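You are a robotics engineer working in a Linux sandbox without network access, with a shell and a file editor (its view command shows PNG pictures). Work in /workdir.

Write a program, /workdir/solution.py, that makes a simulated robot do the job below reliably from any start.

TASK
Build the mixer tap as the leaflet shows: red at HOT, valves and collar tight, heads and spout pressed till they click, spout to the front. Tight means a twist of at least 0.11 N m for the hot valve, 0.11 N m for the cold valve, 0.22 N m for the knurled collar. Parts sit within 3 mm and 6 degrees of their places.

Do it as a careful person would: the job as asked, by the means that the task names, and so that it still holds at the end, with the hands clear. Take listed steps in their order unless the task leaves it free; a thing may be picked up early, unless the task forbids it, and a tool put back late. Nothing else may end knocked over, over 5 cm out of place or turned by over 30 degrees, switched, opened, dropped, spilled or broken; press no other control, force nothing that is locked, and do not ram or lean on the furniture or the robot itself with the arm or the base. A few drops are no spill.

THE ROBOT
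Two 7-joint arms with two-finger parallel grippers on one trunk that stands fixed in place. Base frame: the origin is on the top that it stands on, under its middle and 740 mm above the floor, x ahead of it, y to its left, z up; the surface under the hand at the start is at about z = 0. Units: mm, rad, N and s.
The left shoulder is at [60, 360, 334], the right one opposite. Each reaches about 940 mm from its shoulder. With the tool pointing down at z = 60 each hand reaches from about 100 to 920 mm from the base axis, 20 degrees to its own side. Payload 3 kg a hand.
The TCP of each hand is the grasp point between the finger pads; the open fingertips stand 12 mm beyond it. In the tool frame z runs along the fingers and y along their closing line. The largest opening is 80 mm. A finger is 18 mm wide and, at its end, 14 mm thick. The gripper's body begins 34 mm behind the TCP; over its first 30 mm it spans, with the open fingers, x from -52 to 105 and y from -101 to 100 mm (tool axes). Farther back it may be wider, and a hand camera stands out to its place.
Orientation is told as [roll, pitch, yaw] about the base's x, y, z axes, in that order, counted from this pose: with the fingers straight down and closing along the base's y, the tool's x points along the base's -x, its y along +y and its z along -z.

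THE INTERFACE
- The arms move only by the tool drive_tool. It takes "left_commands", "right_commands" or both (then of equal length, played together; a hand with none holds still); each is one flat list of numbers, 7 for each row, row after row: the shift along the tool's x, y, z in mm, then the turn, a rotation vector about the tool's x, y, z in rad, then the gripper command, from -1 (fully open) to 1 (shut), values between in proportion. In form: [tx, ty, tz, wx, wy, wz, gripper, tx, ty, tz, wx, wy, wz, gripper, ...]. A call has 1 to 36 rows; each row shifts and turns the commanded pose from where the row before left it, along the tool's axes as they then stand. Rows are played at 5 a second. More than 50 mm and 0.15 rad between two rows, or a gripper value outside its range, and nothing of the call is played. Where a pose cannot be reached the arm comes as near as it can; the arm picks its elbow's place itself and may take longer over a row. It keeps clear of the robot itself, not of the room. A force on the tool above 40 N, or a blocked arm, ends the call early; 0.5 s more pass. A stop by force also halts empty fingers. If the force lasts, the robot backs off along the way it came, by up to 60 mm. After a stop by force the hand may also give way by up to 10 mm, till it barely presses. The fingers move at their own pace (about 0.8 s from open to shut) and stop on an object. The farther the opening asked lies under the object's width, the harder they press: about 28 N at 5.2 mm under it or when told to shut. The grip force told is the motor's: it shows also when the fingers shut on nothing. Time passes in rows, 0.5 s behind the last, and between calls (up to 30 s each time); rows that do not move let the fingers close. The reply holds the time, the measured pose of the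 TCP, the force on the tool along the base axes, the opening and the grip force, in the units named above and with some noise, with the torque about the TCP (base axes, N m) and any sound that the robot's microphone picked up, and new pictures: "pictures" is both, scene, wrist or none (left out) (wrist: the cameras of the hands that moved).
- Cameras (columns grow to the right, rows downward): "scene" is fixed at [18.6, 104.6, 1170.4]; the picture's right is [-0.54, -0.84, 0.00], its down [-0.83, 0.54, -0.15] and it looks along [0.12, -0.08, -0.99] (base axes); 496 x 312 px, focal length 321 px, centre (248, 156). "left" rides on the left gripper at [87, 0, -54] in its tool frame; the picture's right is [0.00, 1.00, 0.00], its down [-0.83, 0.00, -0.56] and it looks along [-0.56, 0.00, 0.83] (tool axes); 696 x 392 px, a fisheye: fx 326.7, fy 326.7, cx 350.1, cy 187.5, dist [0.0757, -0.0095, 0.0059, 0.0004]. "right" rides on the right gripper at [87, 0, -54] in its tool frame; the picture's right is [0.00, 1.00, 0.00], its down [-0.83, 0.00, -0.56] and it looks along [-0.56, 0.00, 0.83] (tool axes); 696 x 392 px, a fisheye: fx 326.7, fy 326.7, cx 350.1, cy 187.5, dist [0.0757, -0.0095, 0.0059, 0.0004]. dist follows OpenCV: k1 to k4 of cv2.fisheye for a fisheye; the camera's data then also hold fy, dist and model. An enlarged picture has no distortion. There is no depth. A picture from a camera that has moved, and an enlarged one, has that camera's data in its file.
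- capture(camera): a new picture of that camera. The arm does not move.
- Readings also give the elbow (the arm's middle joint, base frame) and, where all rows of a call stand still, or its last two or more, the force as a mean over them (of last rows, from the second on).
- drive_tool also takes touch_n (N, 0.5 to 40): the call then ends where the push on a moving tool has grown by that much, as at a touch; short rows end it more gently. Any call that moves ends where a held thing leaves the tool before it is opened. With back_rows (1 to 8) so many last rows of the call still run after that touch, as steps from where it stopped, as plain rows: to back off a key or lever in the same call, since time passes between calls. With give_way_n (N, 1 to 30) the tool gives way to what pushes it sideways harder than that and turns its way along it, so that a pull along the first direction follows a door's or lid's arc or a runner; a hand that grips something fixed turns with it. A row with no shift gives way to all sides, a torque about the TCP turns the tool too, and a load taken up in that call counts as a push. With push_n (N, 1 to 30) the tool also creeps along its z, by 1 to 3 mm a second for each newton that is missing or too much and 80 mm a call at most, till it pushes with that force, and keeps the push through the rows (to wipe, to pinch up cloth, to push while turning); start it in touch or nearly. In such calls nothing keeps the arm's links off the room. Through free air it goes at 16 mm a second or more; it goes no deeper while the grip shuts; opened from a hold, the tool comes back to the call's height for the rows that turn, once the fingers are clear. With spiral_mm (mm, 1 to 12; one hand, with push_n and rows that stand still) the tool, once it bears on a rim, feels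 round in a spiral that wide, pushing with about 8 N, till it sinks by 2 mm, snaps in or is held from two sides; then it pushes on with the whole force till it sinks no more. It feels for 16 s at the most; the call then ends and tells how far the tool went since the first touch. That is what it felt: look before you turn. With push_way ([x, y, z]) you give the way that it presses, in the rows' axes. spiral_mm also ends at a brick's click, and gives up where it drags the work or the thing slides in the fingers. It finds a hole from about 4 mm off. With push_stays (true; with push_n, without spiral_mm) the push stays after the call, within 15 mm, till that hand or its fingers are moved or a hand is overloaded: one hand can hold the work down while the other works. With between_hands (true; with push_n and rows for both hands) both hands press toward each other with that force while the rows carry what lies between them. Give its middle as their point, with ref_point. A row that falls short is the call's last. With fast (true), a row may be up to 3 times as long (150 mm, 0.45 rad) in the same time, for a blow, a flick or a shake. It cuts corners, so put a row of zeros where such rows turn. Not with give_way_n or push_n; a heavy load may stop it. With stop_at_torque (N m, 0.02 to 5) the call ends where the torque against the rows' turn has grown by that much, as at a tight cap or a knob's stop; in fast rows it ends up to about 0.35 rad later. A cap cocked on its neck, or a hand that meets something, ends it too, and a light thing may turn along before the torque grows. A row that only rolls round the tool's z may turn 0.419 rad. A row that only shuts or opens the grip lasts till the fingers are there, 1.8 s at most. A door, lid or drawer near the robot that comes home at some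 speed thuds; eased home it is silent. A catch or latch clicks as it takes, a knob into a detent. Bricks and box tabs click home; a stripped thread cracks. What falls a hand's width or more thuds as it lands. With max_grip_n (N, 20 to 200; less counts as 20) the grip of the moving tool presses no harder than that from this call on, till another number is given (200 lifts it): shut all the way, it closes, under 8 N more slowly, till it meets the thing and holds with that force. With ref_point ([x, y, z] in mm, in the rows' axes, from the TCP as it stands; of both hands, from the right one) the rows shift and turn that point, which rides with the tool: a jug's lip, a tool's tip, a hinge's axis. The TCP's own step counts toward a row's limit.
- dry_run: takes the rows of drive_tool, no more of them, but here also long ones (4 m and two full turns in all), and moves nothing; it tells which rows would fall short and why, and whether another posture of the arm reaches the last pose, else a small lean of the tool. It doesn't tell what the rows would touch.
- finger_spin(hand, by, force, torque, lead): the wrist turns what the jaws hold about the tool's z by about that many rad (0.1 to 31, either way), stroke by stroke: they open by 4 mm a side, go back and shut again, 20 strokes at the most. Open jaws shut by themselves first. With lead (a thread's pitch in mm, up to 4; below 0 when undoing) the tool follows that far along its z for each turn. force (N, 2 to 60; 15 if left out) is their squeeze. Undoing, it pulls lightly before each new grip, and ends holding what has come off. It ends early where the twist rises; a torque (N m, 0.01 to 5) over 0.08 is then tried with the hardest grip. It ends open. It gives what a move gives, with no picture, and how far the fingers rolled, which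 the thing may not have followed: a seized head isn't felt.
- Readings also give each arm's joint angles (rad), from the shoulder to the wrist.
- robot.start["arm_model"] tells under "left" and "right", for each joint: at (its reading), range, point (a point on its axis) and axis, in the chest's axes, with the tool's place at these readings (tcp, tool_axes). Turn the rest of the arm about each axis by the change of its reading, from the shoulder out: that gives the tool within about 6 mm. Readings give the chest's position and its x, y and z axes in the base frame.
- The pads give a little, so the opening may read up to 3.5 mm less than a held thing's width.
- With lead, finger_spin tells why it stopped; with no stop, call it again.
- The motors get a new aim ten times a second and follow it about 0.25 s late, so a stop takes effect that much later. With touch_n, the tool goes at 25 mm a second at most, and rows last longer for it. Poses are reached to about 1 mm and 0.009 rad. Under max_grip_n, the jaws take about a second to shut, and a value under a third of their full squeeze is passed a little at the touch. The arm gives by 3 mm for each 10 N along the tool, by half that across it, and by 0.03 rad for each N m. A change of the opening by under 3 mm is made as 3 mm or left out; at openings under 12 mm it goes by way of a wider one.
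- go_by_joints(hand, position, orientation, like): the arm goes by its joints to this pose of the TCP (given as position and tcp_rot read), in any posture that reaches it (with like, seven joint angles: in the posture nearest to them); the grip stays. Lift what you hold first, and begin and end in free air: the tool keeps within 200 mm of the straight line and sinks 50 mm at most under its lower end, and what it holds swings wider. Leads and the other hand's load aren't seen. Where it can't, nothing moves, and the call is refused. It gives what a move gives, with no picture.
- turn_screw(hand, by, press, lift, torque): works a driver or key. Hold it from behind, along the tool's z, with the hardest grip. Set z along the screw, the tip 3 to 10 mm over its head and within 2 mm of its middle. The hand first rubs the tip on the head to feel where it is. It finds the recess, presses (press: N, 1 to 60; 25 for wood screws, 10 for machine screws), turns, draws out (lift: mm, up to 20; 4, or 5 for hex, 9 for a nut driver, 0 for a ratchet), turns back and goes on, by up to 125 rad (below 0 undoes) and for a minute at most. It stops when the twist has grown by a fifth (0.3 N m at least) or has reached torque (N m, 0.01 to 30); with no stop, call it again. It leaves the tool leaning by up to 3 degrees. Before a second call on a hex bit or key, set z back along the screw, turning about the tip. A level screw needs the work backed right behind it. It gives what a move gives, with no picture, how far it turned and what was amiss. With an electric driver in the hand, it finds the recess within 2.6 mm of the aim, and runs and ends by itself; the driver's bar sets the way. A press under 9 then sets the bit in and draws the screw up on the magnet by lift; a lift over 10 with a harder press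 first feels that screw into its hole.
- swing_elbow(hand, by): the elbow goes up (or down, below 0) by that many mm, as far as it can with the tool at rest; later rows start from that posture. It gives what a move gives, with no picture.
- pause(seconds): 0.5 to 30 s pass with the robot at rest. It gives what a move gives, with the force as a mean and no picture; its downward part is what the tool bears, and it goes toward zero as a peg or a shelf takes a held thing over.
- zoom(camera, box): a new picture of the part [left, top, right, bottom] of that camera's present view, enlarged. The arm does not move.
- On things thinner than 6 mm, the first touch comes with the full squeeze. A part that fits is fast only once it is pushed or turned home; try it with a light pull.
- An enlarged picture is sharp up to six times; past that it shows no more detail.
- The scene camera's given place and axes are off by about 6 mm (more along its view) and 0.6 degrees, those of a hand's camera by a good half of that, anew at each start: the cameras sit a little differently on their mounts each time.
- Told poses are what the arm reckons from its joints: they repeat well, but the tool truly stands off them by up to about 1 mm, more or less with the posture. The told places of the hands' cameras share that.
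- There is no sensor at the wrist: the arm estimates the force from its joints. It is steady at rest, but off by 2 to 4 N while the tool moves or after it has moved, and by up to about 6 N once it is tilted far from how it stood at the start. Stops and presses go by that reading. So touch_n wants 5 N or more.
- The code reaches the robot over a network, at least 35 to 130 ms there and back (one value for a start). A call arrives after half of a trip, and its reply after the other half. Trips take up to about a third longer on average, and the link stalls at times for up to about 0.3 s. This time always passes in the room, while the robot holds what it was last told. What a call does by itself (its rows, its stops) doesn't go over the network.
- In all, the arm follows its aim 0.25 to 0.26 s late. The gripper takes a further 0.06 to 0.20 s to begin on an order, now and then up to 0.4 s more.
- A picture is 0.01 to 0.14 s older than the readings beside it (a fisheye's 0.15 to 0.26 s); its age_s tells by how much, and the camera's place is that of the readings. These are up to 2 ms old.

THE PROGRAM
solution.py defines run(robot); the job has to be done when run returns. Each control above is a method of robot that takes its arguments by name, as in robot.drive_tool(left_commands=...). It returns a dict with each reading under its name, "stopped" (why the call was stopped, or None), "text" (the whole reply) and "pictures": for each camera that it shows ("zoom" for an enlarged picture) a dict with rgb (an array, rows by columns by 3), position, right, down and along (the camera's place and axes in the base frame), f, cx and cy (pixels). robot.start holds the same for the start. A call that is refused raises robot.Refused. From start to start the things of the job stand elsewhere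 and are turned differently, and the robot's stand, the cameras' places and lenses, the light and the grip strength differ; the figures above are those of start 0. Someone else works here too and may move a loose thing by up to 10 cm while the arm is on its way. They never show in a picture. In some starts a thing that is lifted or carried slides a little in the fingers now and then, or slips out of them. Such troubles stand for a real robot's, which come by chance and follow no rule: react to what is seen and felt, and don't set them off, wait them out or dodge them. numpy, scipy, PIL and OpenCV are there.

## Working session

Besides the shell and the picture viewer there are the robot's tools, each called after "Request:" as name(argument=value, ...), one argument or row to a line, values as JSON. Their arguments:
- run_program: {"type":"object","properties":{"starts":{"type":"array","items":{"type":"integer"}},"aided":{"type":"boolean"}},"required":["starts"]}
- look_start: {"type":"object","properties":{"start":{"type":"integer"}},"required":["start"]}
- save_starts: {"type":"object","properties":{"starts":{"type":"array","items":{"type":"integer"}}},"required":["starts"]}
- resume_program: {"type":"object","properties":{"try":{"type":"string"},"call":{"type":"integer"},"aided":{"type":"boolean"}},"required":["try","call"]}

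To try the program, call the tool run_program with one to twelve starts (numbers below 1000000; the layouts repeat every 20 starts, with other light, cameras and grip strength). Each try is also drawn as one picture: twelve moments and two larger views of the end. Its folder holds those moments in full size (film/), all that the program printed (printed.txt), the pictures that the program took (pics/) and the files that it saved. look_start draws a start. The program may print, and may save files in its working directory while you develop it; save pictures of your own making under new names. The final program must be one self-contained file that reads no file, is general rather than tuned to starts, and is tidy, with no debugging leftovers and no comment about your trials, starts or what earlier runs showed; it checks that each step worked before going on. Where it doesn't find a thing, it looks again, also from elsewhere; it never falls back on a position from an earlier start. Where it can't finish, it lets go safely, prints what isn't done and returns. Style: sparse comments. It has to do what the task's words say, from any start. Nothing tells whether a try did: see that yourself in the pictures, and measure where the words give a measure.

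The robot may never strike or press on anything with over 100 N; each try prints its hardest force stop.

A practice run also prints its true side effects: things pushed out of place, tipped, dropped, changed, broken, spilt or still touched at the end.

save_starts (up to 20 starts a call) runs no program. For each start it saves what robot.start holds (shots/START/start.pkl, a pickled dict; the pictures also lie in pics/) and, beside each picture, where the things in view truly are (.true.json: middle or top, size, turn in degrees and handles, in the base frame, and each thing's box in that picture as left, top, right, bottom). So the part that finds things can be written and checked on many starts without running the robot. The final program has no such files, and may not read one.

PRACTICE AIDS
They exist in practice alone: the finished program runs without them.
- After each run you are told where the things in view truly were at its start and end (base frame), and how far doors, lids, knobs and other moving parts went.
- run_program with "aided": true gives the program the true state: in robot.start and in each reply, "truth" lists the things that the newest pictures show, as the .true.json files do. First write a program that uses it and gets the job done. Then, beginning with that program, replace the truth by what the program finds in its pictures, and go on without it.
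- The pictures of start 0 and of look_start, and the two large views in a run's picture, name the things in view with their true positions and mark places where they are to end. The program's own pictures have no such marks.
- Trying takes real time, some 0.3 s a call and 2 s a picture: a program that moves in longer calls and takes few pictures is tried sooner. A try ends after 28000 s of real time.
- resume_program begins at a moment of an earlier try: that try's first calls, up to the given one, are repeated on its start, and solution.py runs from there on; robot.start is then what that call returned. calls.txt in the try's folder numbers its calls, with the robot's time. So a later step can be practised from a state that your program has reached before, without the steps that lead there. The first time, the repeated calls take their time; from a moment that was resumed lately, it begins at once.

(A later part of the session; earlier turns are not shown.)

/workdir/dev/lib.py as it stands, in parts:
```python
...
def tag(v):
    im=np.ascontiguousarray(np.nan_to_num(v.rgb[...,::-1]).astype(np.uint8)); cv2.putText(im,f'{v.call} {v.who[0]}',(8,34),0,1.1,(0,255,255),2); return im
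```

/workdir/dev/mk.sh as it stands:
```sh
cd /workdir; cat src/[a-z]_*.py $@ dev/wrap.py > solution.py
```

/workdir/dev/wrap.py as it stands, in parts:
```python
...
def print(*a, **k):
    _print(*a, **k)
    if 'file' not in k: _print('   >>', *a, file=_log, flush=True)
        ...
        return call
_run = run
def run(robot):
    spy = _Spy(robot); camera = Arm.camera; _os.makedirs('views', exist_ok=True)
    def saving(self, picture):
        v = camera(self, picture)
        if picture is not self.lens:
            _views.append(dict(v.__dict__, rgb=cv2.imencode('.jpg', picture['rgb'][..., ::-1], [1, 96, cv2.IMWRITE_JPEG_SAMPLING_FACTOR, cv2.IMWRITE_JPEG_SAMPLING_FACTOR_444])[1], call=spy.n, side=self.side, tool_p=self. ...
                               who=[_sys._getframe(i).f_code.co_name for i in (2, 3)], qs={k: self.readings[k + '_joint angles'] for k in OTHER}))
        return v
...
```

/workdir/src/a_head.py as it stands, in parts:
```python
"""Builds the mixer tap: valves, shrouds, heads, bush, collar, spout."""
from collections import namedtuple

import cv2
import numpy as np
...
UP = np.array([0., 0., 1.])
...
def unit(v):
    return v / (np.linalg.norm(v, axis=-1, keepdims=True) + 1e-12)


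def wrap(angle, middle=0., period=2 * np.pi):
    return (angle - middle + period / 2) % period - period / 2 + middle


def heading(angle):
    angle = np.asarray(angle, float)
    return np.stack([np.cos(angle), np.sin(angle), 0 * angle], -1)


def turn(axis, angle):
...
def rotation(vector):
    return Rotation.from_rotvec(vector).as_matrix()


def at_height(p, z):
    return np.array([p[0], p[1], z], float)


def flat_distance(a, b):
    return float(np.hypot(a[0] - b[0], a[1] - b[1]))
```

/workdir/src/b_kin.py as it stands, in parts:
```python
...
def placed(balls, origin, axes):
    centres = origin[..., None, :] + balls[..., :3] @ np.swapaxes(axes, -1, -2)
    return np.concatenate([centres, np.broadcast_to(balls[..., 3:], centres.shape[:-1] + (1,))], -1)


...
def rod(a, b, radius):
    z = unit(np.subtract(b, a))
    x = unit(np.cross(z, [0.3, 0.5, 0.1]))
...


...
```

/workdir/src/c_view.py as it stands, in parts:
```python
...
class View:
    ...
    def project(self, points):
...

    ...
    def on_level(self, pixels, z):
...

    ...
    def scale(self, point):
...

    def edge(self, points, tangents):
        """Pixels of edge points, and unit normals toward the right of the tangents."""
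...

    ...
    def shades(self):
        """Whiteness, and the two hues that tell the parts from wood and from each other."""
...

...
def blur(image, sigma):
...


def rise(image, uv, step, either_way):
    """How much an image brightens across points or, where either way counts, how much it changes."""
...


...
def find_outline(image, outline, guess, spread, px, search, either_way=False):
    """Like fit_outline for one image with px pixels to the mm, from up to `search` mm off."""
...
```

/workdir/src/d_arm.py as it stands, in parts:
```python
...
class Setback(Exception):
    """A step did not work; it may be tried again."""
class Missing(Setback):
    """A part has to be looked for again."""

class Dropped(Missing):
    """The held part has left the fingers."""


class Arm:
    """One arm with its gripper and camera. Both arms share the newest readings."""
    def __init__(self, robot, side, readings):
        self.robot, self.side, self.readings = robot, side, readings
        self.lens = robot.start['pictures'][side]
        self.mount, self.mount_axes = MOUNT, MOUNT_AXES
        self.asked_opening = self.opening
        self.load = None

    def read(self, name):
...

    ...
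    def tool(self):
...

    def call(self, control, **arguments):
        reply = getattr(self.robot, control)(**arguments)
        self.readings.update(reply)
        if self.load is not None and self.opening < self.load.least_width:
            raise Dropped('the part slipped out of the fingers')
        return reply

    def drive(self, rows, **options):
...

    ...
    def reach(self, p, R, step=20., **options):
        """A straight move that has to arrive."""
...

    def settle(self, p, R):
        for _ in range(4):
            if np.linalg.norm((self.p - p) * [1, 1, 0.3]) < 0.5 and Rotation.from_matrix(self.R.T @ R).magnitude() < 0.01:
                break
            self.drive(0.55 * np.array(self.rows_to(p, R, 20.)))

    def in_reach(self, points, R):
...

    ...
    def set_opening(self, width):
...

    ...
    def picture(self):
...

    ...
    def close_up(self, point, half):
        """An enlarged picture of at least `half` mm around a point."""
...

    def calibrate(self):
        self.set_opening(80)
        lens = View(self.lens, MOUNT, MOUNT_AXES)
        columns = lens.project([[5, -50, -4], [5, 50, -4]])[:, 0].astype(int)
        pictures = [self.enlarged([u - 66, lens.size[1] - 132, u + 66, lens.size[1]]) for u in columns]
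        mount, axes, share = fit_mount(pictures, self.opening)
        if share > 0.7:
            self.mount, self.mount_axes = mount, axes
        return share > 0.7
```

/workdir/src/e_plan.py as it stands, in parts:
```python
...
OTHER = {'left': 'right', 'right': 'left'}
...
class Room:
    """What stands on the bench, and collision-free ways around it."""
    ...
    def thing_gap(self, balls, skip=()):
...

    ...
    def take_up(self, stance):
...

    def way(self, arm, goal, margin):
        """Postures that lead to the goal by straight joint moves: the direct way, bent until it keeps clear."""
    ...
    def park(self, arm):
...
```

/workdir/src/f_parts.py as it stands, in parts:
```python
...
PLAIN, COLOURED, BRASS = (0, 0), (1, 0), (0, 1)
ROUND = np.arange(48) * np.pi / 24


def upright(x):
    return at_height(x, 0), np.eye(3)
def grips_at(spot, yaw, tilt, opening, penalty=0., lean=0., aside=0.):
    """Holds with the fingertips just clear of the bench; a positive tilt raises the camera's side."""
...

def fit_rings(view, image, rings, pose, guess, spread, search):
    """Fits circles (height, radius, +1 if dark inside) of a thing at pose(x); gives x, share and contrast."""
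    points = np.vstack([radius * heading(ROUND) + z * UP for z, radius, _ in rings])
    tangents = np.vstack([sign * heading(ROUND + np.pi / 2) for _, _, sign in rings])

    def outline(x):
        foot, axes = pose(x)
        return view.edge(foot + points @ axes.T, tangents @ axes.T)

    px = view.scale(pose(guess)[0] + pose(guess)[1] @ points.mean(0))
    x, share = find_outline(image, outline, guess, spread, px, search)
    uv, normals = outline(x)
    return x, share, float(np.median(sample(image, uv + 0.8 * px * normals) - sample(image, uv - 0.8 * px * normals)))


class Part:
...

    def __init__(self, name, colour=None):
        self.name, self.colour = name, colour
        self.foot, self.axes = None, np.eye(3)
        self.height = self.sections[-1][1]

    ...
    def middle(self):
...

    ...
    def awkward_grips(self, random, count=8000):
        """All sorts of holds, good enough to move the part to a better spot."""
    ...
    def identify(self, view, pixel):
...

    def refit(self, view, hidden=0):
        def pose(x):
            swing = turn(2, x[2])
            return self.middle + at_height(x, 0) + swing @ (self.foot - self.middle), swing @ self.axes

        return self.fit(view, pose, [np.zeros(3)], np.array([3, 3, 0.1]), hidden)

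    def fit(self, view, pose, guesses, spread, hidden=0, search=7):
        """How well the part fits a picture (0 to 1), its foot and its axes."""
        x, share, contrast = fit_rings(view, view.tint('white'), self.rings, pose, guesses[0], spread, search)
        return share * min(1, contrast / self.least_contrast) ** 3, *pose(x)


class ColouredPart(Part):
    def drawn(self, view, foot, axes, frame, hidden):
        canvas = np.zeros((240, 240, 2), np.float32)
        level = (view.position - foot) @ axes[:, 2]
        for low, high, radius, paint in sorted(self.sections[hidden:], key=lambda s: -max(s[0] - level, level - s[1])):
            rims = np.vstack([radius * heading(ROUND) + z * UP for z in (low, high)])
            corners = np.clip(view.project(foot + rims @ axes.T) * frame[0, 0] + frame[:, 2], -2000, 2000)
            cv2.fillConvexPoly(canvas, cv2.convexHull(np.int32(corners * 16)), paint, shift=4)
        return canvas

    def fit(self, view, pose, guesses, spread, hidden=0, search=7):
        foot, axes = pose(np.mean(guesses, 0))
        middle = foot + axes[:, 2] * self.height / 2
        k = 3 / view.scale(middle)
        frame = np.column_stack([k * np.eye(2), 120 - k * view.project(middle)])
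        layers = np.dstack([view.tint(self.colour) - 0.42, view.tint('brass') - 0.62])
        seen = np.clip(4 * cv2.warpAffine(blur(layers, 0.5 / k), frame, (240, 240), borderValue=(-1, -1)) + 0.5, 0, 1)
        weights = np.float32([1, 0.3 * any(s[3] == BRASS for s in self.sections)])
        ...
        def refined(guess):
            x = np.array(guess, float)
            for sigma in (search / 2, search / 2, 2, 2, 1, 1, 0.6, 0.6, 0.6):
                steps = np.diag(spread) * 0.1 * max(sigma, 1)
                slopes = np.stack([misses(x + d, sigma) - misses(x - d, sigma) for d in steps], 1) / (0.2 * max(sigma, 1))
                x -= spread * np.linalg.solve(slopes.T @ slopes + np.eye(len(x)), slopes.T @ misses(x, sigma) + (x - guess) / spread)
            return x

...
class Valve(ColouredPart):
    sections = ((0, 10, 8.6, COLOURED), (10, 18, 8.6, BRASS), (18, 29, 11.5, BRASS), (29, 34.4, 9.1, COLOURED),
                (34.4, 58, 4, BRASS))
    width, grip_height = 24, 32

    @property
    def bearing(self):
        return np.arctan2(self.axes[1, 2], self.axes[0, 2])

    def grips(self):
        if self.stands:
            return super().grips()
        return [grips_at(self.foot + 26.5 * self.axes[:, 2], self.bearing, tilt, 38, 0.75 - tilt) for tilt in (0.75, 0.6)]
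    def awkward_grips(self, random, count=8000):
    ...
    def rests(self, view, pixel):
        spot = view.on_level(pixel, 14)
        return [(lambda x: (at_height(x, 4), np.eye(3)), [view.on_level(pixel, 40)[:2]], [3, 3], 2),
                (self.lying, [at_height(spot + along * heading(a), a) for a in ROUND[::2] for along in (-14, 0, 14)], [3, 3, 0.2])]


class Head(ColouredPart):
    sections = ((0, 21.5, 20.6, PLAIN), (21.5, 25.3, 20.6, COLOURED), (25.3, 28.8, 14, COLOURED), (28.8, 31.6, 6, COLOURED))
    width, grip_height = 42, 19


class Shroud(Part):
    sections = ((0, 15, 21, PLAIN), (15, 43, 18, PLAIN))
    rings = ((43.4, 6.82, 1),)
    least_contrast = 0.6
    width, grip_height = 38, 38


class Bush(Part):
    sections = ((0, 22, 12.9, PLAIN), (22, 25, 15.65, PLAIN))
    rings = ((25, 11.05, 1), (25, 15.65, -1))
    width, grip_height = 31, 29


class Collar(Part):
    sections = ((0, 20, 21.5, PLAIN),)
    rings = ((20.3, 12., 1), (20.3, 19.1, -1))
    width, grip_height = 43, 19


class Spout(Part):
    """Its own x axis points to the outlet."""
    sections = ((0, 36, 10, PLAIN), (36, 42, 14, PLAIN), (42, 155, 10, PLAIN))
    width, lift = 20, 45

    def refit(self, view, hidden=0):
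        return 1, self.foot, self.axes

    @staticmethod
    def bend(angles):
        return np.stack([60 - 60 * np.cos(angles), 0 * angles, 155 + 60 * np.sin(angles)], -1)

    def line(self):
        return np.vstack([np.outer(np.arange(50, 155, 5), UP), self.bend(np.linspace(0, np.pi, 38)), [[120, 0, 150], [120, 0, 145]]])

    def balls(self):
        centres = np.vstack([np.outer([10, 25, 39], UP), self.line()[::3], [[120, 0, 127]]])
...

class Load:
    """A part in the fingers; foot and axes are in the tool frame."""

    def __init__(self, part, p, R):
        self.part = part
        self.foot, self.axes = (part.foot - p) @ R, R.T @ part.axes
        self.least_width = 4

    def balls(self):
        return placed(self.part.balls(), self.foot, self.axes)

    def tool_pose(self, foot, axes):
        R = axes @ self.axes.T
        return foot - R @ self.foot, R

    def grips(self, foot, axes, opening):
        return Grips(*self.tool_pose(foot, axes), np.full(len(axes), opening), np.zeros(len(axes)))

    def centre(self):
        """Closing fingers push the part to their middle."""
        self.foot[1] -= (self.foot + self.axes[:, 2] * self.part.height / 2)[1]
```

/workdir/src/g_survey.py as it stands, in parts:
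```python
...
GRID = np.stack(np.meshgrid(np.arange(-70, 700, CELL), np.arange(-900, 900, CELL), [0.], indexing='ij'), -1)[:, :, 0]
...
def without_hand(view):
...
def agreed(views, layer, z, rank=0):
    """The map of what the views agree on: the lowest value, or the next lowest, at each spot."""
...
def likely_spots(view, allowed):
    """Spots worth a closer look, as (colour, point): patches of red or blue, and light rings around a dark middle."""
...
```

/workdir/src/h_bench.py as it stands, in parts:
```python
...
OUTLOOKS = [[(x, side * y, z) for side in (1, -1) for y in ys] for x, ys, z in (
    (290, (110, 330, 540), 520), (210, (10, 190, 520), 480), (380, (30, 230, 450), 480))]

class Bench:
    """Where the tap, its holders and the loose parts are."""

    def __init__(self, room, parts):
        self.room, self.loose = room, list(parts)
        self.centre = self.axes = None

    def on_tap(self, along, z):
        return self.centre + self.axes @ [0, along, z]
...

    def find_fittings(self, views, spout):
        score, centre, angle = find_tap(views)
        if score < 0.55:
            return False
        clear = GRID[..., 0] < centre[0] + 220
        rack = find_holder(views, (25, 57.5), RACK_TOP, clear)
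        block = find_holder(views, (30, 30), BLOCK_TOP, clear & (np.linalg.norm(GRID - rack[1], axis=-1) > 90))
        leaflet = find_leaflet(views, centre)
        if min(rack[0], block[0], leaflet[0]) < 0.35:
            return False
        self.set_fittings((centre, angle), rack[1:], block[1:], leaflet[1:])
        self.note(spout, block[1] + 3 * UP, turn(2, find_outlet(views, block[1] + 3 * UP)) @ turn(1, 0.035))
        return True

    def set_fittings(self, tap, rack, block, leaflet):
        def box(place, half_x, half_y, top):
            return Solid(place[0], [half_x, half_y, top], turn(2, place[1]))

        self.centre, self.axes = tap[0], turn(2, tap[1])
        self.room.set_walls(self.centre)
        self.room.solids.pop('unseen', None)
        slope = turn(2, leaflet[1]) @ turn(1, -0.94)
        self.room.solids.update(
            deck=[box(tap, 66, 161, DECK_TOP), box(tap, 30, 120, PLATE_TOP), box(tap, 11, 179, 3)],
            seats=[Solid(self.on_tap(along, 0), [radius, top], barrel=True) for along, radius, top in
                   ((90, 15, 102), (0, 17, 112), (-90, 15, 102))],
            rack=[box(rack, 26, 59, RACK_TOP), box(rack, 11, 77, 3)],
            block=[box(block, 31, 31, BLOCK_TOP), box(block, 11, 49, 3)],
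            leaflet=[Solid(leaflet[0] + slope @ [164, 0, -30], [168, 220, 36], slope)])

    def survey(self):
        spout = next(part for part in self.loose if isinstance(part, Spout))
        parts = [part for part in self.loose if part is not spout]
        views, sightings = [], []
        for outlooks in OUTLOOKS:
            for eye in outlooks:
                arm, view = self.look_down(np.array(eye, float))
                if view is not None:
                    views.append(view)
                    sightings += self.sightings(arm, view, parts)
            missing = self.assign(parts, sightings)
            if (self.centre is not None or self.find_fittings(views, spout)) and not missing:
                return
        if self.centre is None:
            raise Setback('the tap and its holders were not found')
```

```bash
cd /workdir; python - <<'E'
s=open('src/f_parts.py').read()
a=s.index("def fit_rings("); b=s.index("    def __init__(self, name, colour=None)")
s=s[:a]+'''class Shape:
    """Something known by its circles: (height, radius, +1 if dark inside, -1 if light inside or 0, visible arc)."""
    least_contrast = 0.15
    rings = ()

    def __init__(self, *rings):
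        self.rings = rings

    def marks(self, eye):
        """Edge points, their tangents and signs, as seen from a point in the thing's own axes."""
        z, radius, sign, angle = np.hstack([np.broadcast_arrays(*ring) for ring in self.rings])
        angle = angle + np.arctan2(eye[1], eye[0])
        return radius[:, None] * heading(angle) + np.outer(z, UP), heading(angle + np.where(sign < 0, -1, 1) * np.pi / 2), sign

    def trace(self, view, pose, guess, spread, search, strict=False):
        """Fits the edges of the thing at pose(x) to a picture; gives a score (0 to 1), its foot and its axes."""
        foot, axes = pose(guess)
        marks = self.marks((view.position - foot) @ axes)
        points, tangents, signs = (m[marks[2] != 0] for m in marks) if strict else marks
        image, either_way, px = view.shades(), (signs <= 0) & (not strict), view.scale(foot + axes @ points.mean(0))

        def outline(x):
            foot, axes = pose(x)
            return view.edge(foot + points @ axes.T, tangents @ axes.T)

        x, share = find_outline(image, outline, guess, np.array(spread, float), px, search, either_way)
        uv, normals = outline(x)
        contrast = np.median(rise(image, uv, max(0.8 * px, 1.5) * normals, either_way)[signs != 0])
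        return share * np.clip(contrast / self.least_contrast, 0, 1) ** 3, *pose(x)


class Part(Shape):
    """A part of the tap. Its foot meets the tap at the height `entry`, is let go at `rest` and ends at `home`."""
    sections = ()
    width = grip_height = entry = rest = home = twist = target = None
    clicks = False
    lift = 18

'''+s[b:]
s=s.replace("""    def __init__(self, name, colour=None):
        self.name, self.colour = name, colour
""","""    def __init__(self, name, seat, colour=None):
        self.name, self.seat, self.colour = name, seat, colour
""")
a=s.index("    def refit(self, view, hidden=0):\n        def pose"); b=s.index("class ColouredPart")
s=s[:a]+'''    def fit(self, view, pose, guesses, spread):
        return self.trace(view, pose, guesses[0], spread, 7, strict=True)

    def shifted(self, x):
        swing = turn(2, x[2])
        return self.middle + at_height(x, 0) + swing @ (self.foot - self.middle), swing @ self.axes

    def refit(self, view):
        return self.trace(view, self.shifted, np.zeros(3), [3, 3, 0.1], 7)


'''+s[b:]
s=s.replace('''class ColouredPart(Part):
''','''class ColouredPart(Part):
    """A part that is found by comparing a drawing of its coloured sections with the picture."""

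    def refit(self, view):
        return self.fit(view, self.shifted, [np.zeros(3)], [3, 3, 0.1])

    def shown(self, axes):
        return self.sections

''')
s=s.replace("def drawn(self, view, foot, axes, frame, hidden)","def drawn(self, view, foot, axes, frame)").replace("self.sections[hidden:]","self.shown(axes)").replace(", frame, hidden)",", frame)")
s=s.replace("def fit(self, view, pose, guesses, spread, hidden=0, search=7):","def fit(self, view, pose, guesses, spread):").replace("(search / 2, search / 2, 2, 2,","(3.5, 3.5, 2, 2,")
s=s.replace("[view.on_level(pixel, 40)[:2]], [3, 3], 2)","[view.on_level(pixel, 40)[:2]], [3, 3])")
s=s.replace("""    width, grip_height = 24, 32
""","""    rings = ((35, 8.9, -1, NEAR), (35, 8.9, -1, FAR), (29.2, 9.4, -1, NEAR), (35.6, 3.8, 0, NEAR[::2]), (0, 8.5, 0, NEAR),
             (10.5, 9, 0, NEAR))
    width, grip_height = 24, 32
    entry, rest, home, twist = 102, 90, 84, 0.4
    target = Shape((100.6, 9.8, 1, ROUND))

    def shown(self, axes):
        return self.sections[2:] if axes[2, 2] > 0.8 else self.sections
""")
s=s.replace("ROUND = np.arange(48) * np.pi / 24\n","ROUND = np.arange(48) * np.pi / 24\nNEAR = np.linspace(-1.3, 1.3, 20)\nFAR = NEAR + np.pi\n")
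a=s.index("class Head("); b=s.index("class Load:")
s=s[:a]+'''class Head(ColouredPart):
    sections = ((0, 21.5, 20.6, PLAIN), (21.5, 26.3, 20.6, COLOURED), (26.3, 29.5, 15, COLOURED), (29.5, 32, 7, COLOURED))
    rings = ((21.6, 21, -1, NEAR), (26.8, 20.6, 0, NEAR), (0, 17.5, 0, NEAR), (27.2, 20, -1, FAR))
    width, grip_height = 42, 19
    entry, rest, home, clicks = 142, 126.3, 126.3, True


class Shroud(Part):
    sections = ((0, 5, 22.3, PLAIN), (5, 43, 20, PLAIN))
    rings = ((43.4, 6.82, 1, ROUND), (0.5, 22.3, 0, NEAR))
    least_contrast = 0.6
    width, grip_height = 40, 38
    entry, rest, home = 142, 82, 82


class Bush(Part):
    sections = ((0, 22, 12.7, PLAIN), (22, 25, 15.65, PLAIN))
    rings = ((25, 11.05, 1, ROUND), (25, 15.65, -1, ROUND), (0.6, 12.7, 0, NEAR))
    width, grip_height = 31, 29
    entry, rest, home = 112, 97, 90
    target = Shape((112, 14, 1, ROUND), (112, 15, -1, FAR))


class Collar(Part):
    sections = ((0, 20, 21.5, PLAIN),)
    rings = ((20.3, 12., 1, ROUND), (20.3, 19.1, -1, ROUND))
    width, grip_height = 43, 19
    entry, rest, home, twist = 115, 104, 98, 0.5
    target = Shape((115, 11.05, 1, ROUND), (115, 15.65, -1, ROUND))


class Spout(Part):
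    """Its own x axis points to the outlet."""
    sections = ((0, 36, 10, PLAIN), (36, 42, 14, PLAIN), (42, 155, 10, PLAIN))
    rings = ((42, 14, 0, ROUND),)
    width, grip_height, lift = 20, 150, 45
    entry, rest, home, clicks = 118, 80, 80, True
    target = Shape((118.3, 12., 1, ROUND), (118.3, 19.1, -1, ROUND))

    @staticmethod
    def bend(angles):
        return np.stack([60 - 60 * np.cos(angles), 0 * angles, 155 + 60 * np.sin(angles)], -1)

    def line(self):
        return np.vstack([np.outer(np.arange(50, 155, 5), UP), self.bend(np.linspace(0, np.pi, 38)), [[120, 0, 150], [120, 0, 145]]])

    def balls(self):
        centres = np.vstack([np.outer([10, 25, 39], UP), self.line()[::3], [[120, 0, 127]]])
        return np.column_stack([centres, np.full(len(centres), 13.)])

    def solids(self):
        corners = np.vstack([[0, 0, 10], self.bend(np.linspace(0, np.pi, 7)), [120, 0, 125]]) @ self.axes.T + self.foot
        return [rod(a, b, 14) for a, b in zip(corners, corners[1:])]

    def grips(self):
        back = np.arctan2(self.axes[1, 0], self.axes[0, 0]) + np.pi
        return [grips_at(self.foot + self.grip_height * self.axes[:, 2], back + swing, 0.8, 44, penalty)
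                for swing, penalty in ((1.05, 0), (-1.05, 0), (0.6, 0.3), (-0.6, 0.3), (0, 0.8))]

    def marks(self, eye):
        centres = self.line()
        along = unit(np.gradient(centres, axis=0))
        across = 10 * unit(np.cross(centres - eye, along))
        tube = np.vstack([centres + across, centres - across]), np.vstack([along, along]), np.full(2 * len(centres), -1)
        return [np.concatenate(pair) for pair in zip(tube, super().marks(eye))]

    def refit(self, view):
        def pose(x):
            return self.foot + at_height(x, 0), rotation(x[2:]) @ self.axes

        return self.trace(view, pose, np.zeros(5), [3, 3, 0.01, 0.01, 0.06], 8)


'''+s[b:]
s=s.replace("""        self.least_width = 4
""","""        self.seen = None
""")
s+='''
    def look(self, arm):
        """The turn about the closing line and the shift of the part in the fingers, as the camera sees them."""
        def pose(x):
            swing = turn(1, x[3])
            return arm.p + arm.R @ (swing @ self.foot + x[:3]), arm.R @ swing @ self.axes

        view = arm.view_of(self.part, *pose(np.zeros(4)))
        score, foot, axes = self.part.trace(view, pose, np.zeros(4), [2, 0.5, 2, 0.1], 5)
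        return score, (foot - arm.p) @ arm.R, arm.R.T @ axes
'''
open('src/f_parts.py','w').write(s)

s=open('src/d_arm.py').read()
s=s.replace("self.opening < self.load.least_width:\n            raise Dropped('the part slipped out of the fingers')","self.opening < 4:\n            raise Dropped(f'the {self.load.part.name} slipped out of the fingers')")
s=s.replace("""        self.readings.update(reply)
""","""        self.readings.update(reply)
        self.clicked |= any(line.startswith('heard') and ('snap' in line or 'click' in line) for line in reply['text'].split('\\n'))
""")
s=s.replace("        self.load = None\n","        self.load, self.clicked = None, False\n")
s=s.replace("""    def calibrate(self):""","""    def view_of(self, part, foot, axes):
        return self.close_up(foot + axes[:, 2] * part.height / 2, 40) if part.height < 70 else self.picture()

    def push_down(self, force, **options):
        return self.drive([[0] * 6] * 10, push_n=force, push_way=(-UP @ self.R).tolist(), **options)

    def calibrate(self):""")
open('src/d_arm.py','w').write(s)

s=open('src/h_bench.py').read()
a=s.index("class Bench:"); b=s.index("    def find_fittings")
s=s[:a].rstrip('\n')+'''
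HOT, MIDDLE, COLD = 90, 0, -90
Sighting = namedtuple('Sighting', 'score kind foot axes')


class Bench:
    """Where the tap, its holders and the loose parts are."""

    def __init__(self, room, parts):
        self.room, self.loose = room, list(parts)
        self.centre = self.axes = self.bare = None
        self.measured = {}

    def seat(self, along):
        """A seat's axis as measured, or else reckoned from those that are."""
        centres = [spot - self.axes[:, 1] * known for known, spot in self.measured.items()] or [self.centre]
        return self.measured.get(along, np.mean(centres, 0) + self.axes[:, 1] * along)

    def note(self, part, foot, axes):
        part.foot, part.axes = foot, axes
        self.room.solids[part.name] = part.solids()

    def look_down(self, eye):
        arm = self.room.arms['left' if eye[1] > 0 else 'right']
        stance = self.room.stance([arm], grips_at(np.add(eye, [40., 0, -90]), 0, 0.6, 80), 0 * UP)
        if stance is None:
            return arm, None
        self.room.take_up(stance)
        arm.set_opening(80)
        return arm, without_hand(arm.picture())

    @staticmethod
    def matched(parts, sightings, least):
        """The best sighting of each part that has one."""
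        found = {}
        for sighting in sorted(sightings, key=lambda s: -s.score):
            takers = [part for part in parts if (type(part), part.colour) == sighting.kind and part not in found]
            if takers and sighting.score > least and all(flat_distance(sighting.foot, s.foot) > 18 for s in found.values()):
                found[takers[0]] = sighting
        return found

    def inspect(self, arm, view, parts, sightings):
        """Adds to the sightings what enlarged pictures of the view's likely spots show."""
        known = [part.middle for part in self.loose if part not in parts and part.foot is not None]
        for colour, point in likely_spots(view, (abs(GRID[..., 1] - view.position[1]) < 260) & (GRID[..., 0] < 620)):
            sure = self.matched(parts, sightings, 0.72)
            kinds = {(type(part), colour): part for part in parts if part.colour == colour and part not in sure}
            if kinds and all(flat_distance(point, spot) > 18 for spot in known + [s.foot for s in sure.values()]):
                close = arm.close_up(point, 50)
                fits = [(*part.identify(close, close.project(point)), kind) for kind, part in kinds.items()]
                score, foot, axes, kind = max(fits, key=lambda fit: fit[0])
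                if score > 0.5:
                    sightings.append(Sighting(score - flat_distance(foot, view.position) / 2000, kind, foot, axes))

    def search(self, parts, rounds):
        """Looks for parts from one round of outlooks after another; yields the views so far and what is still missing."""
        views, sightings = [], []
        for outlooks in rounds:
            for eye in outlooks:
                arm, view = self.look_down(eye)
                if view is not None:
                    views.append(view)
                    self.inspect(arm, view, parts, sightings)
            found = self.matched(parts, sightings, 0)
            for part, sighting in found.items():
                self.note(part, sighting.foot, sighting.axes)
            yield views, [part for part in parts if part not in found]

    def find_again(self, part):
        x, y = (290, 0) if part.foot is None else part.middle[:2]
        nearby = [(np.clip(x + dx, 210, 420), np.clip(y + dy, -600, 600), 480) for dx, dy in ((0, 0), (-70, 90), (70, -90))]
        others = sorted(sum(OUTLOOKS, []), key=lambda eye: abs(eye[1] - y))
        if all(missing for _, missing in self.search([part], [[eye] for eye in nearby + others])):
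            raise Missing(f'the {part.name} was not found')

'''+s[b:]
s=s.replace("self.on_tap(along, 0)","self.seat(along)").replace("((90, 15, 102), (0, 17, 112), (-90, 15, 102))","((HOT, 15, 102), (MIDDLE, 17, 112), (COLD, 15, 102))")
s=s.replace("""        self.note(spout,""","""        self.bare = blur(abs(agreed(views, greyness, 0, 1)), 15) < 0.2
        self.note(spout,""")
a=s.index("        parts = [part for part in self.loose if part is not spout]")
s=s[:a]+'''        for views, missing in self.search([part for part in self.loose if part is not spout], OUTLOOKS):
            if (self.centre is not None or self.find_fittings(views, spout)) and not missing:
                break
        if self.centre is None:
            raise Setback('the tap and its holders were not found')
'''
open('src/h_bench.py','w').write(s)
E
cat > src/i_handling.py <<'E'


# ---------------------------------------------------------------- fetching

HOVER = 65.
Plan = namedtuple('Plan', 'merit pick')


class Handler:
    """Takes parts from the bench and brings them over their places."""

    def __init__(self, room, bench):
        self.room, self.bench, self.arms = room, bench, list(room.arms.values())

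    def pick_stance(self, arms, part, grips, sweep=0.):
        rim = part.middle + 8 * UP + 12 * heading(ROUND[::6])
        return self.room.stance(arms, grips, HOVER * unit(UP - grips.R[..., 2]), [part.name], sweep, rim)

    def place_stance(self, arm, load):
        part = load.part
        axes = (self.bench.axes @ turn(2, [np.pi])) if isinstance(part, Spout) else turn(2, ROUND[::2])
        grips = load.grips(self.bench.seat(part.seat) + part.rest * UP, axes, part.width + 14)
        return self.room.stance([arm], grips, (part.entry + 48 - part.rest) * UP, [part.name, 'seats'])

    def plan(self, part):
        """The best way to take a part so that it can be fitted without a new grip; or None."""
        best = None
        for grips in part.grips():
            for arm in self.arms:
                hopeless = best is not None and -grips.penalty[0] < best.merit
                pick = None if hopeless else self.pick_stance([arm], part, grips)
                place = pick and self.place_stance(arm, Load(part, pick.p, pick.R))
                if place and (best is None or pick.merit + place.merit > best.merit):
                    best = Plan(pick.merit + place.merit, pick)
        return best

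    def look_closely(self, arm, part):
        score, foot, axes = part.refit(arm.view_of(part, part.foot, part.axes))
        note('look', part.name, score, foot, foot - part.foot, axes[:, 0], axes[:, 2])
        if score < 0.45:
            raise Missing(f'the {part.name} is not where it was')
        self.bench.note(part, foot, axes)

    def descend(self, stance, p, R):
        """Goes down to a pose near the stance's own, feeling for anything in the way."""
        arm, hover = stance.arm, p + stance.hover - stance.p
        self.room.failed.append(stance)
        arm.reach(hover, R)
        if not arm.in_reach([(hover + p) / 2, p], R):
            raise Setback(f'the {arm.side} arm falls short')
        arm.way_out = hover
        if arm.line(p, R, step=5, touch_n=10)['stopped'] or np.linalg.norm(arm.p - p) > 4:
            raise Setback(f'the {arm.side} hand met something')
        self.room.failed.pop()
        arm.settle(p, R)

    def take(self, part, stance):
        arm, hold = stance.arm, Load(part, stance.p, stance.R)
        arm.set_opening(stance.opening)
        self.room.take_up(stance)
        self.look_closely(arm, part)
        p, R = hold.tool_pose(part.foot, part.axes)
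        if self.room.thing_gap(placed(arm.tool(), p, R), [part.name]) < 0:
            raise Setback(f'no room at the {part.name}')
        self.descend(stance, p, R)
        arm.set_opening(0)
        if arm.opening < 5:
            raise Missing(f'the fingers missed the {part.name}')
        arm.load = Load(part, arm.p, arm.R)
        arm.load.centre()
        del self.room.solids[part.name]
        self.check_hold(arm)
        arm.reach(arm.p + part.lift * UP, arm.R, step=6)
        arm.withdraw()
        return arm

    def check_hold(self, arm):
        load = arm.load
        score, foot, axes = load.look(arm)
        note('hold', score, foot - load.foot, Rotation.from_matrix(axes @ load.axes.T).as_rotvec()[1] * 57.3, truly(arm))

    def let_go(self, arm):
        load, arm.load = arm.load, None
        self.bench.note(load.part, arm.p + arm.R @ load.foot, arm.R @ load.axes)
        arm.set_opening(min(arm.opening + 14, 80))
        arm.withdraw()

    def free_spots(self, part):
        """Bare spots of the bench in easy reach, the roomiest first."""
        spots = GRID[::20, ::20][self.bench.bare[::20, ::20]]
        spots = spots[(abs(spots[:, 0] - 410) < 130) & (abs(spots[:, 1]) < 620)]
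        room = self.room.thing_gap(np.column_stack([spots + 110 * UP, np.full(len(spots), 110.)])[:, None], [part.name])
        merit = np.minimum(room, 30) - np.linalg.norm(spots - part.foot, axis=1) / 30
        return spots[[i for i in np.argsort(-merit) if room[i] > 10]]

    def spare_place(self, arm, load):
        """A stance in which to put a part down where it can be taken well; or None."""
        part = load.part
        for spot in self.free_spots(part)[:24:3]:
            for swings in [ROUND[::2]] if part.stands else ROUND[::6, None]:
                axes = turn(2, swings) @ part.axes
                feet = at_height(spot, part.middle[2]) - axes[..., 2] * part.height / 2
                stance = self.room.stance([arm], load.grips(feet, axes, 80), HOVER * UP, [part.name])
                if stance and stance.merit > -1.5:
                    moved = copy(part)
                    moved.foot, moved.axes = stance.p + stance.R @ load.foot, stance.R @ load.axes
                    plan = self.plan(moved)
                    if plan and plan.merit > -2:
                        return stance
        return None

    def put_down(self, stance):
        arm = stance.arm
        self.room.take_up(stance)
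        self.descend(stance, stance.p + 8 * UP, stance.R)
        arm.line(stance.p - 6 * UP, stance.R, step=1.5, touch_n=6)
        self.let_go(arm)

    def move_out(self, part, least=-np.inf):
        """Moves a part that lies badly to a free spot, if there is a hold with more than that merit."""
        pick = self.pick_stance(self.arms, part, part.awkward_grips(self.room.random))
        note('move_out', part.name, pick and pick.merit)
        if not pick or pick.merit < least or not self.spare_place(pick.arm, Load(part, pick.p, pick.R)):
            return False
        arm = self.take(part, pick)
        self.put_down(required(self.spare_place(arm, arm.load), f'no free spot for the {part.name}'))
        return True

    def fetch(self, part):
        plan = self.plan(part)
        note('=====', part.name, plan and plan.merit)
        if (plan is None or plan.merit < -2.5) and self.move_out(part, plan.merit + 1.5 if plan else -np.inf):
            plan = self.plan(part)
        return self.take(part, required(plan, f'no hand can get at the {part.name}').pick)

    def bring(self, arm):
        """Carries the held part over its seat."""
        stance = required(self.place_stance(arm, arm.load), f'the {arm.load.part.name} cannot be brought to its seat')
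        self.room.take_up(stance)
        self.check_hold(arm)
        return stance
E
cat > src/j_job.py <<'E'


# ---------------------------------------------------------------- building

FINGERTIP = 12.
PITCH = 2.


class Builder:
    """The leaflet's steps, each checked and tried again after a setback."""

    def __init__(self, robot):
        readings = dict(robot.start)
        self.robot = robot
        self.room = Room({side: Arm(robot, side, readings) for side in OTHER})
        self.arms = list(self.room.arms.values())
        self.stages = [[Valve('hot valve', HOT, 'red'), Valve('cold valve', COLD, 'blue')],
                       [Shroud('hot shroud', HOT), Shroud('cold shroud', COLD)],
                       [Head('hot head', HOT, 'red'), Head('cold head', COLD, 'blue')],
                       [Bush('bush', MIDDLE)], [Collar('collar', MIDDLE)], [Spout('spout', MIDDLE)]]
        self.undone = sum(self.stages, [])
        self.bench = Bench(self.room, self.undone)
        self.hands = Handler(self.room, self.bench)

    def aim(self, arm, part):
        """The seat's axis, measured from where the hand stands if it shows a clear rim."""
        spot = self.bench.seat(part.seat)
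        if part.target is not None:
            doubt = 4 if isinstance(part, Valve) else 0.8
            score, found, _ = part.target.trace(arm.close_up(spot + part.entry * UP, 30), upright, spot[:2], [doubt] * 2, 2 * doubt)
            note('aim', score, found, found - spot)
            if score > 0.5 and flat_distance(found, spot) < 2.5 * doubt:
                spot = self.bench.measured[part.seat] = found
        return spot

    def insert(self, stance):
        arm, load, part = stance.arm, stance.arm.load, stance.arm.load.part

        def proud():
            note('foot', arm.p + arm.R @ load.foot)
            return (arm.p + arm.R @ load.foot)[2] - part.rest

        p, R = load.tool_pose(self.aim(arm, part) + (part.entry + 5) * UP, stance.R @ load.axes)
        self.hands.descend(stance, p, R)
        arm.way_out, arm.clicked = stance.hover, False
        arm.line(p - (part.entry + 6 - part.rest) * UP, R, step=2, touch_n=6)
        if proud() > (part.entry - part.rest - 5 if part.clicks else 2.5):
            arm.push_down(10, spiral_mm=4)
        if part.clicks:
            for _ in range(3):
                if not arm.clicked and proud() < part.entry - part.rest - 3:
                    arm.push_down(30, give_way_n=3)
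        if not (arm.clicked if part.clicks else proud() < 2.5):
            raise Setback(f'the {part.name} did not go home')
        proud()
        self.bench.loose.remove(part)
        self.hands.let_go(arm)

    def stand_over(self, part, sweep=0.):
        grips = grips_at(self.bench.seat(part.seat) + (part.home + part.grip_height + 2) * UP, ROUND, 0, part.width + 10)
        stance = required(self.room.stance(self.arms, grips, HOVER * UP, [part.name, 'seats'], sweep), f'no room over the {part.name}')
        stance.arm.set_opening(stance.opening)
        self.room.take_up(stance)
        return stance

    def feel_height(self, stance, part):
        """The height of a fitted part's foot, from a light touch on its top."""
        arm, offset = stance.arm, part.height + FINGERTIP
        arm.set_opening(1)
        self.hands.descend(stance._replace(hover=stance.p), at_height(stance.p, arm.p[2]), stance.R)
        arm.way_out = stance.hover
        arm.line(at_height(stance.p, part.home + offset - 4), stance.R, step=2, touch_n=7)
        height = arm.p[2] - offset
        arm.withdraw()
        note('felt', part.name, height)
        return height

    def tighten(self, part):
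        sweep = np.pi / 6
        stance = self.stand_over(part, sweep)
        arm, height = stance.arm, self.feel_height(stance, part)
        arm.set_opening(stance.opening)
        self.hands.descend(stance, stance.p + (height - part.home) * UP, stance.R)
        for stroke in range(30):
            lowered = max(height - part.home - stroke * PITCH * sweep / np.pi, 0)
            arm.reach(stance.p + lowered * UP, stance.R @ turn(2, -sweep))
            arm.set_opening(0)
            stopped = arm.drive([[0, 0, PITCH * sweep / np.pi / 10, 0, 0, sweep / 5]] * 10, stop_at_torque=part.twist)['stopped']
            arm.set_opening(stance.opening)
            if stopped:
                break
        note('strokes', stroke)
        arm.reach(arm.p, stance.R)
        arm.withdraw()
        height = self.feel_height(stance, part)
        self.bench.note(part, self.bench.seat(part.seat) + height * UP, np.eye(3))

    def fit(self, part):
        if part in self.bench.loose:
            holder = next((arm for arm in self.arms if arm.load), None)
            if holder is None and part.name not in self.room.solids:
                self.bench.find_again(part)
            self.insert(self.hands.bring(holder or self.hands.fetch(part)))
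        if part.twist:
            self.tighten(part)
        if isinstance(part, Bush):
            self.bench.note(part, self.bench.seat(part.seat) + self.feel_height(self.stand_over(part), part) * UP, np.eye(3))
        done(self, part)
        self.undone.remove(part)

    def back_off(self):
        for arm in self.arms:
            if arm.load is None and arm.asked_opening < 5:
                arm.set_opening(min(arm.opening + 14, 80))
            arm.withdraw()

    def persist(self, step, part=None):
        for tries_left in range(2, -1, -1):
            try:
                self.back_off()
                return step(part) if part else step()
            except (Setback, self.robot.Refused) as setback:
                note('SETBACK', setback)
                if isinstance(setback, Missing):
                    self.room.solids.pop(part.name, None)
                if not tries_left:
                    raise

    def build(self):
        for arm in self.arms:
            arm.calibrate()
        self.persist(self.bench.survey)
        for stage in self.stages:
            for part in sorted(stage, key=lambda part: not part.stands):
                self.persist(self.fit, part)

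    def finish(self):
        self.back_off()
        for arm in self.arms:
            self.room.park(arm)


def run(robot):
    builder = Builder(robot)
    try:
        builder.build()
    except (Setback, robot.Refused) as setback:
        print(f'Stopped: {setback}. Not fitted: {", ".join(part.name for part in builder.undone)}.')
    builder.finish()
E
python - <<'E'
import re
s=open('/workdir/src/d_arm.py').read()
s=s.replace("self.load, self.clicked = None, False","self.load, self.way_out, self.clicked = None, None, False")
s=s.replace('''class Dropped(Missing):
    """The held part has left the fingers."""
''','''def required(result, complaint):
    if result is None:
        raise Setback(complaint)
    return result
''')
s=s.replace("""            raise Dropped(f'the {self.load.part.name} slipped out of the fingers')""","""            load, self.load = self.load, None
            load.part.foot = self.p + self.R @ load.foot
            raise Missing(f'the {load.part.name} slipped out of the fingers')""")
s=s.replace("""    def settle(self""","""    def withdraw(self):
        if self.way_out is not None:
            self.line(self.way_out, self.R, step=8)
            self.way_out = None

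    def settle(self""")
open('/workdir/src/d_arm.py','w').write(s)
s=open('/workdir/src/a_head.py').read().replace("import namedtuple\n","import namedtuple\nfrom copy import copy\n"); open('/workdir/src/a_head.py','w').write(s)
s=open('/workdir/dev/wrap.py').read()
s=s.replace("_run = run\n","""def _thing(robot, part, near):
    t = robot.truth; t = t['things'] if isinstance(t, dict) else t
    t = [x for x in t or [] if x['name'].split()[-1] == part.name.split()[-1]]
    return min(t, key=lambda x: np.linalg.norm(np.array(x['centre']) - near)) if t else None
def truly(arm):
    load = arm.load; c = arm.p + arm.R @ (load.foot + load.axes @ ([61, 0, 112] if isinstance(load.part, Spout) else load.part.height / 2 * UP)); x = _thing(arm.robot, load.part, c)
    return '' if x is None else f"TRUE off {((x['centre'] - c) @ arm.R).round(1)} tilt {x['tilt']} vs {np.degrees(np.arccos(min(1, (arm.R @ load.axes)[2, 2]))):.0f}"
def done(builder, part):
    arm = min(builder.arms, key=lambda a: a.p[2]); arm.view_of(part, part.foot, part.axes); x = _thing(arm.robot, part, part.middle)
    note('DONE', part.name, part.foot, x and (x['centre'], x['yaw'], x['tilt'], x['foot_top_z']))
_run = run
""")
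s=s.replace("tool_R=self.R,","tool_R=self.R, load=self.load and (self.load.part.name, self.load.foot.copy(), self.load.axes.copy()),").replace("for i in (2, 3)]","for i in (2, 3, 4)]")
open('/workdir/dev/wrap.py','w').write(s)
E
sed -i "s/{v.call} {v.who\[0\]}/{v.call} {v.who[v.who[0]==\"view_of\"]}/" dev/lib.py
sed -i "s/parts=\[Valve.*/parts=[Valve('hot valve',HOT,'red'),Valve('cold valve',COLD,'blue'),Shroud('shroud 1',HOT),Shroud('shroud 2',COLD),Head('hot tap head',HOT,'red'),Head('cold tap head',COLD,'blue'),Bush('spout bush',0),Collar('knurled collar',0),Spout('spout',0)]/" dev/fake.py
sed -i "s/^P=.*/P={'hot valve':Valve('hv',0,'red'),'cold valve':Valve('cv',0,'blue'),'hot tap head':Head('hh',0,'red'),'cold tap head':Head('ch',0,'blue'),'valve shroud':Shroud('s',0),'spout bush':Bush('b',0),'knurled collar':Collar('c',0)}/" dev/t_ident.py
cd dev; python t_ident.py; sh mk.sh
```

```text
hot valve score [0.46 0.5  0.52 0.52 0.53] 0.9 other [0.21 0.21 0.23] err [2.59 2.9  3.62] [0.97 1.14 0.14] 0.24
cold valve score [0.42 0.48 0.5  0.53 0.56] 0.91 other [0.2  0.2  0.22] err [2.56 2.71 2.93] [0.76 1.08 0.2 ] 0.24
hot tap head score [0.03 0.09 0.82 0.97 0.97] 0.98 other [0.24 0.24 0.3 ] err [1.82 1.9  2.01] [0.48 0.82 0.  ] 0.24
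cold tap head score [0.17 0.74 0.85 0.88 0.88] 0.94 other [0.26 0.28 0.33] err [2.62 3.61 3.61] [0.62 1.13 0.  ] 0.24
valve shroud score [0.96 0.96 0.98 0.98 0.98] 1.0 other [0.38 0.38 0.38] err [2.98 3.13 3.14] [0.74 0.94 0.  ] 0.08
spout bush score [0.53 0.68 0.71 0.76 0.77] 0.91 other [0.25 0.29 0.48] err [2.32 2.33 2.95] [0.84 0.99 0.  ] 0.08
knurled collar score [0.66 0.66 0.69 0.71 0.71] 0.88 other [0.4  0.45 0.48] err [2.16 2.83 3.48] [0.58 1.05 0.  ] 0.08
```

Request:
run_program(
  starts=[17],
  aided=true,
)

```text
start 17: the program ran to its end; ended at 1819 s after 1536 calls; force stops 0; side effects: none; picture: runs/020_start17/film.png
truly, at the start (base frame, mm): valve shroud middle [321.0, -5.0, 22.0], turned -171.0 degrees; valve shroud middle [320.0, 128.0, 22.0], turned 175.0 degrees; spout bush middle [8.0, 195.0, 13.0], turned 42.0 degrees; hot valve middle [265.0, 368.0, 33.0], turned -90.0 degrees; hot tap head middle [267.0, -295.0, 16.0], turned -71.0 degrees; cold valve middle [265.0, 313.0, 33.0], turned -90.0 degrees; cold tap head middle [92.0, -167.0, 16.0], turned -67.0 degrees; knurled collar middle [163.0, -175.0, 10.0], turned -90.0 degrees; swan neck spout middle [267.0, -200.0, 115.0], turned -90.0 degrees; leaflet middle [534.0, -19.0, 133.0], turned -79.0 degrees; thread tape reel middle [690.0, -460.0, 8.0], turned -90.0 degrees
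truly, at the end (base frame, mm): valve shroud middle [225.0, -40.0, 104.0], turned 173.0 degrees; valve shroud middle [224.0, 140.0, 104.0], turned 160.0 degrees; spout bush middle [225.0, 50.0, 103.0], turned 34.0 degrees; hot tap head middle [225.0, 140.0, 143.0], turned -87.0 degrees; cold tap head middle [225.0, -40.0, 143.0], turned 5.0 degrees; knurled collar middle [225.0, 50.0, 109.0], turned -73.0 degrees; swan neck spout middle [267.0, -200.0, 115.0], turned -90.0 degrees
Stopped: the spout was not found. Not fitted: spout.
```

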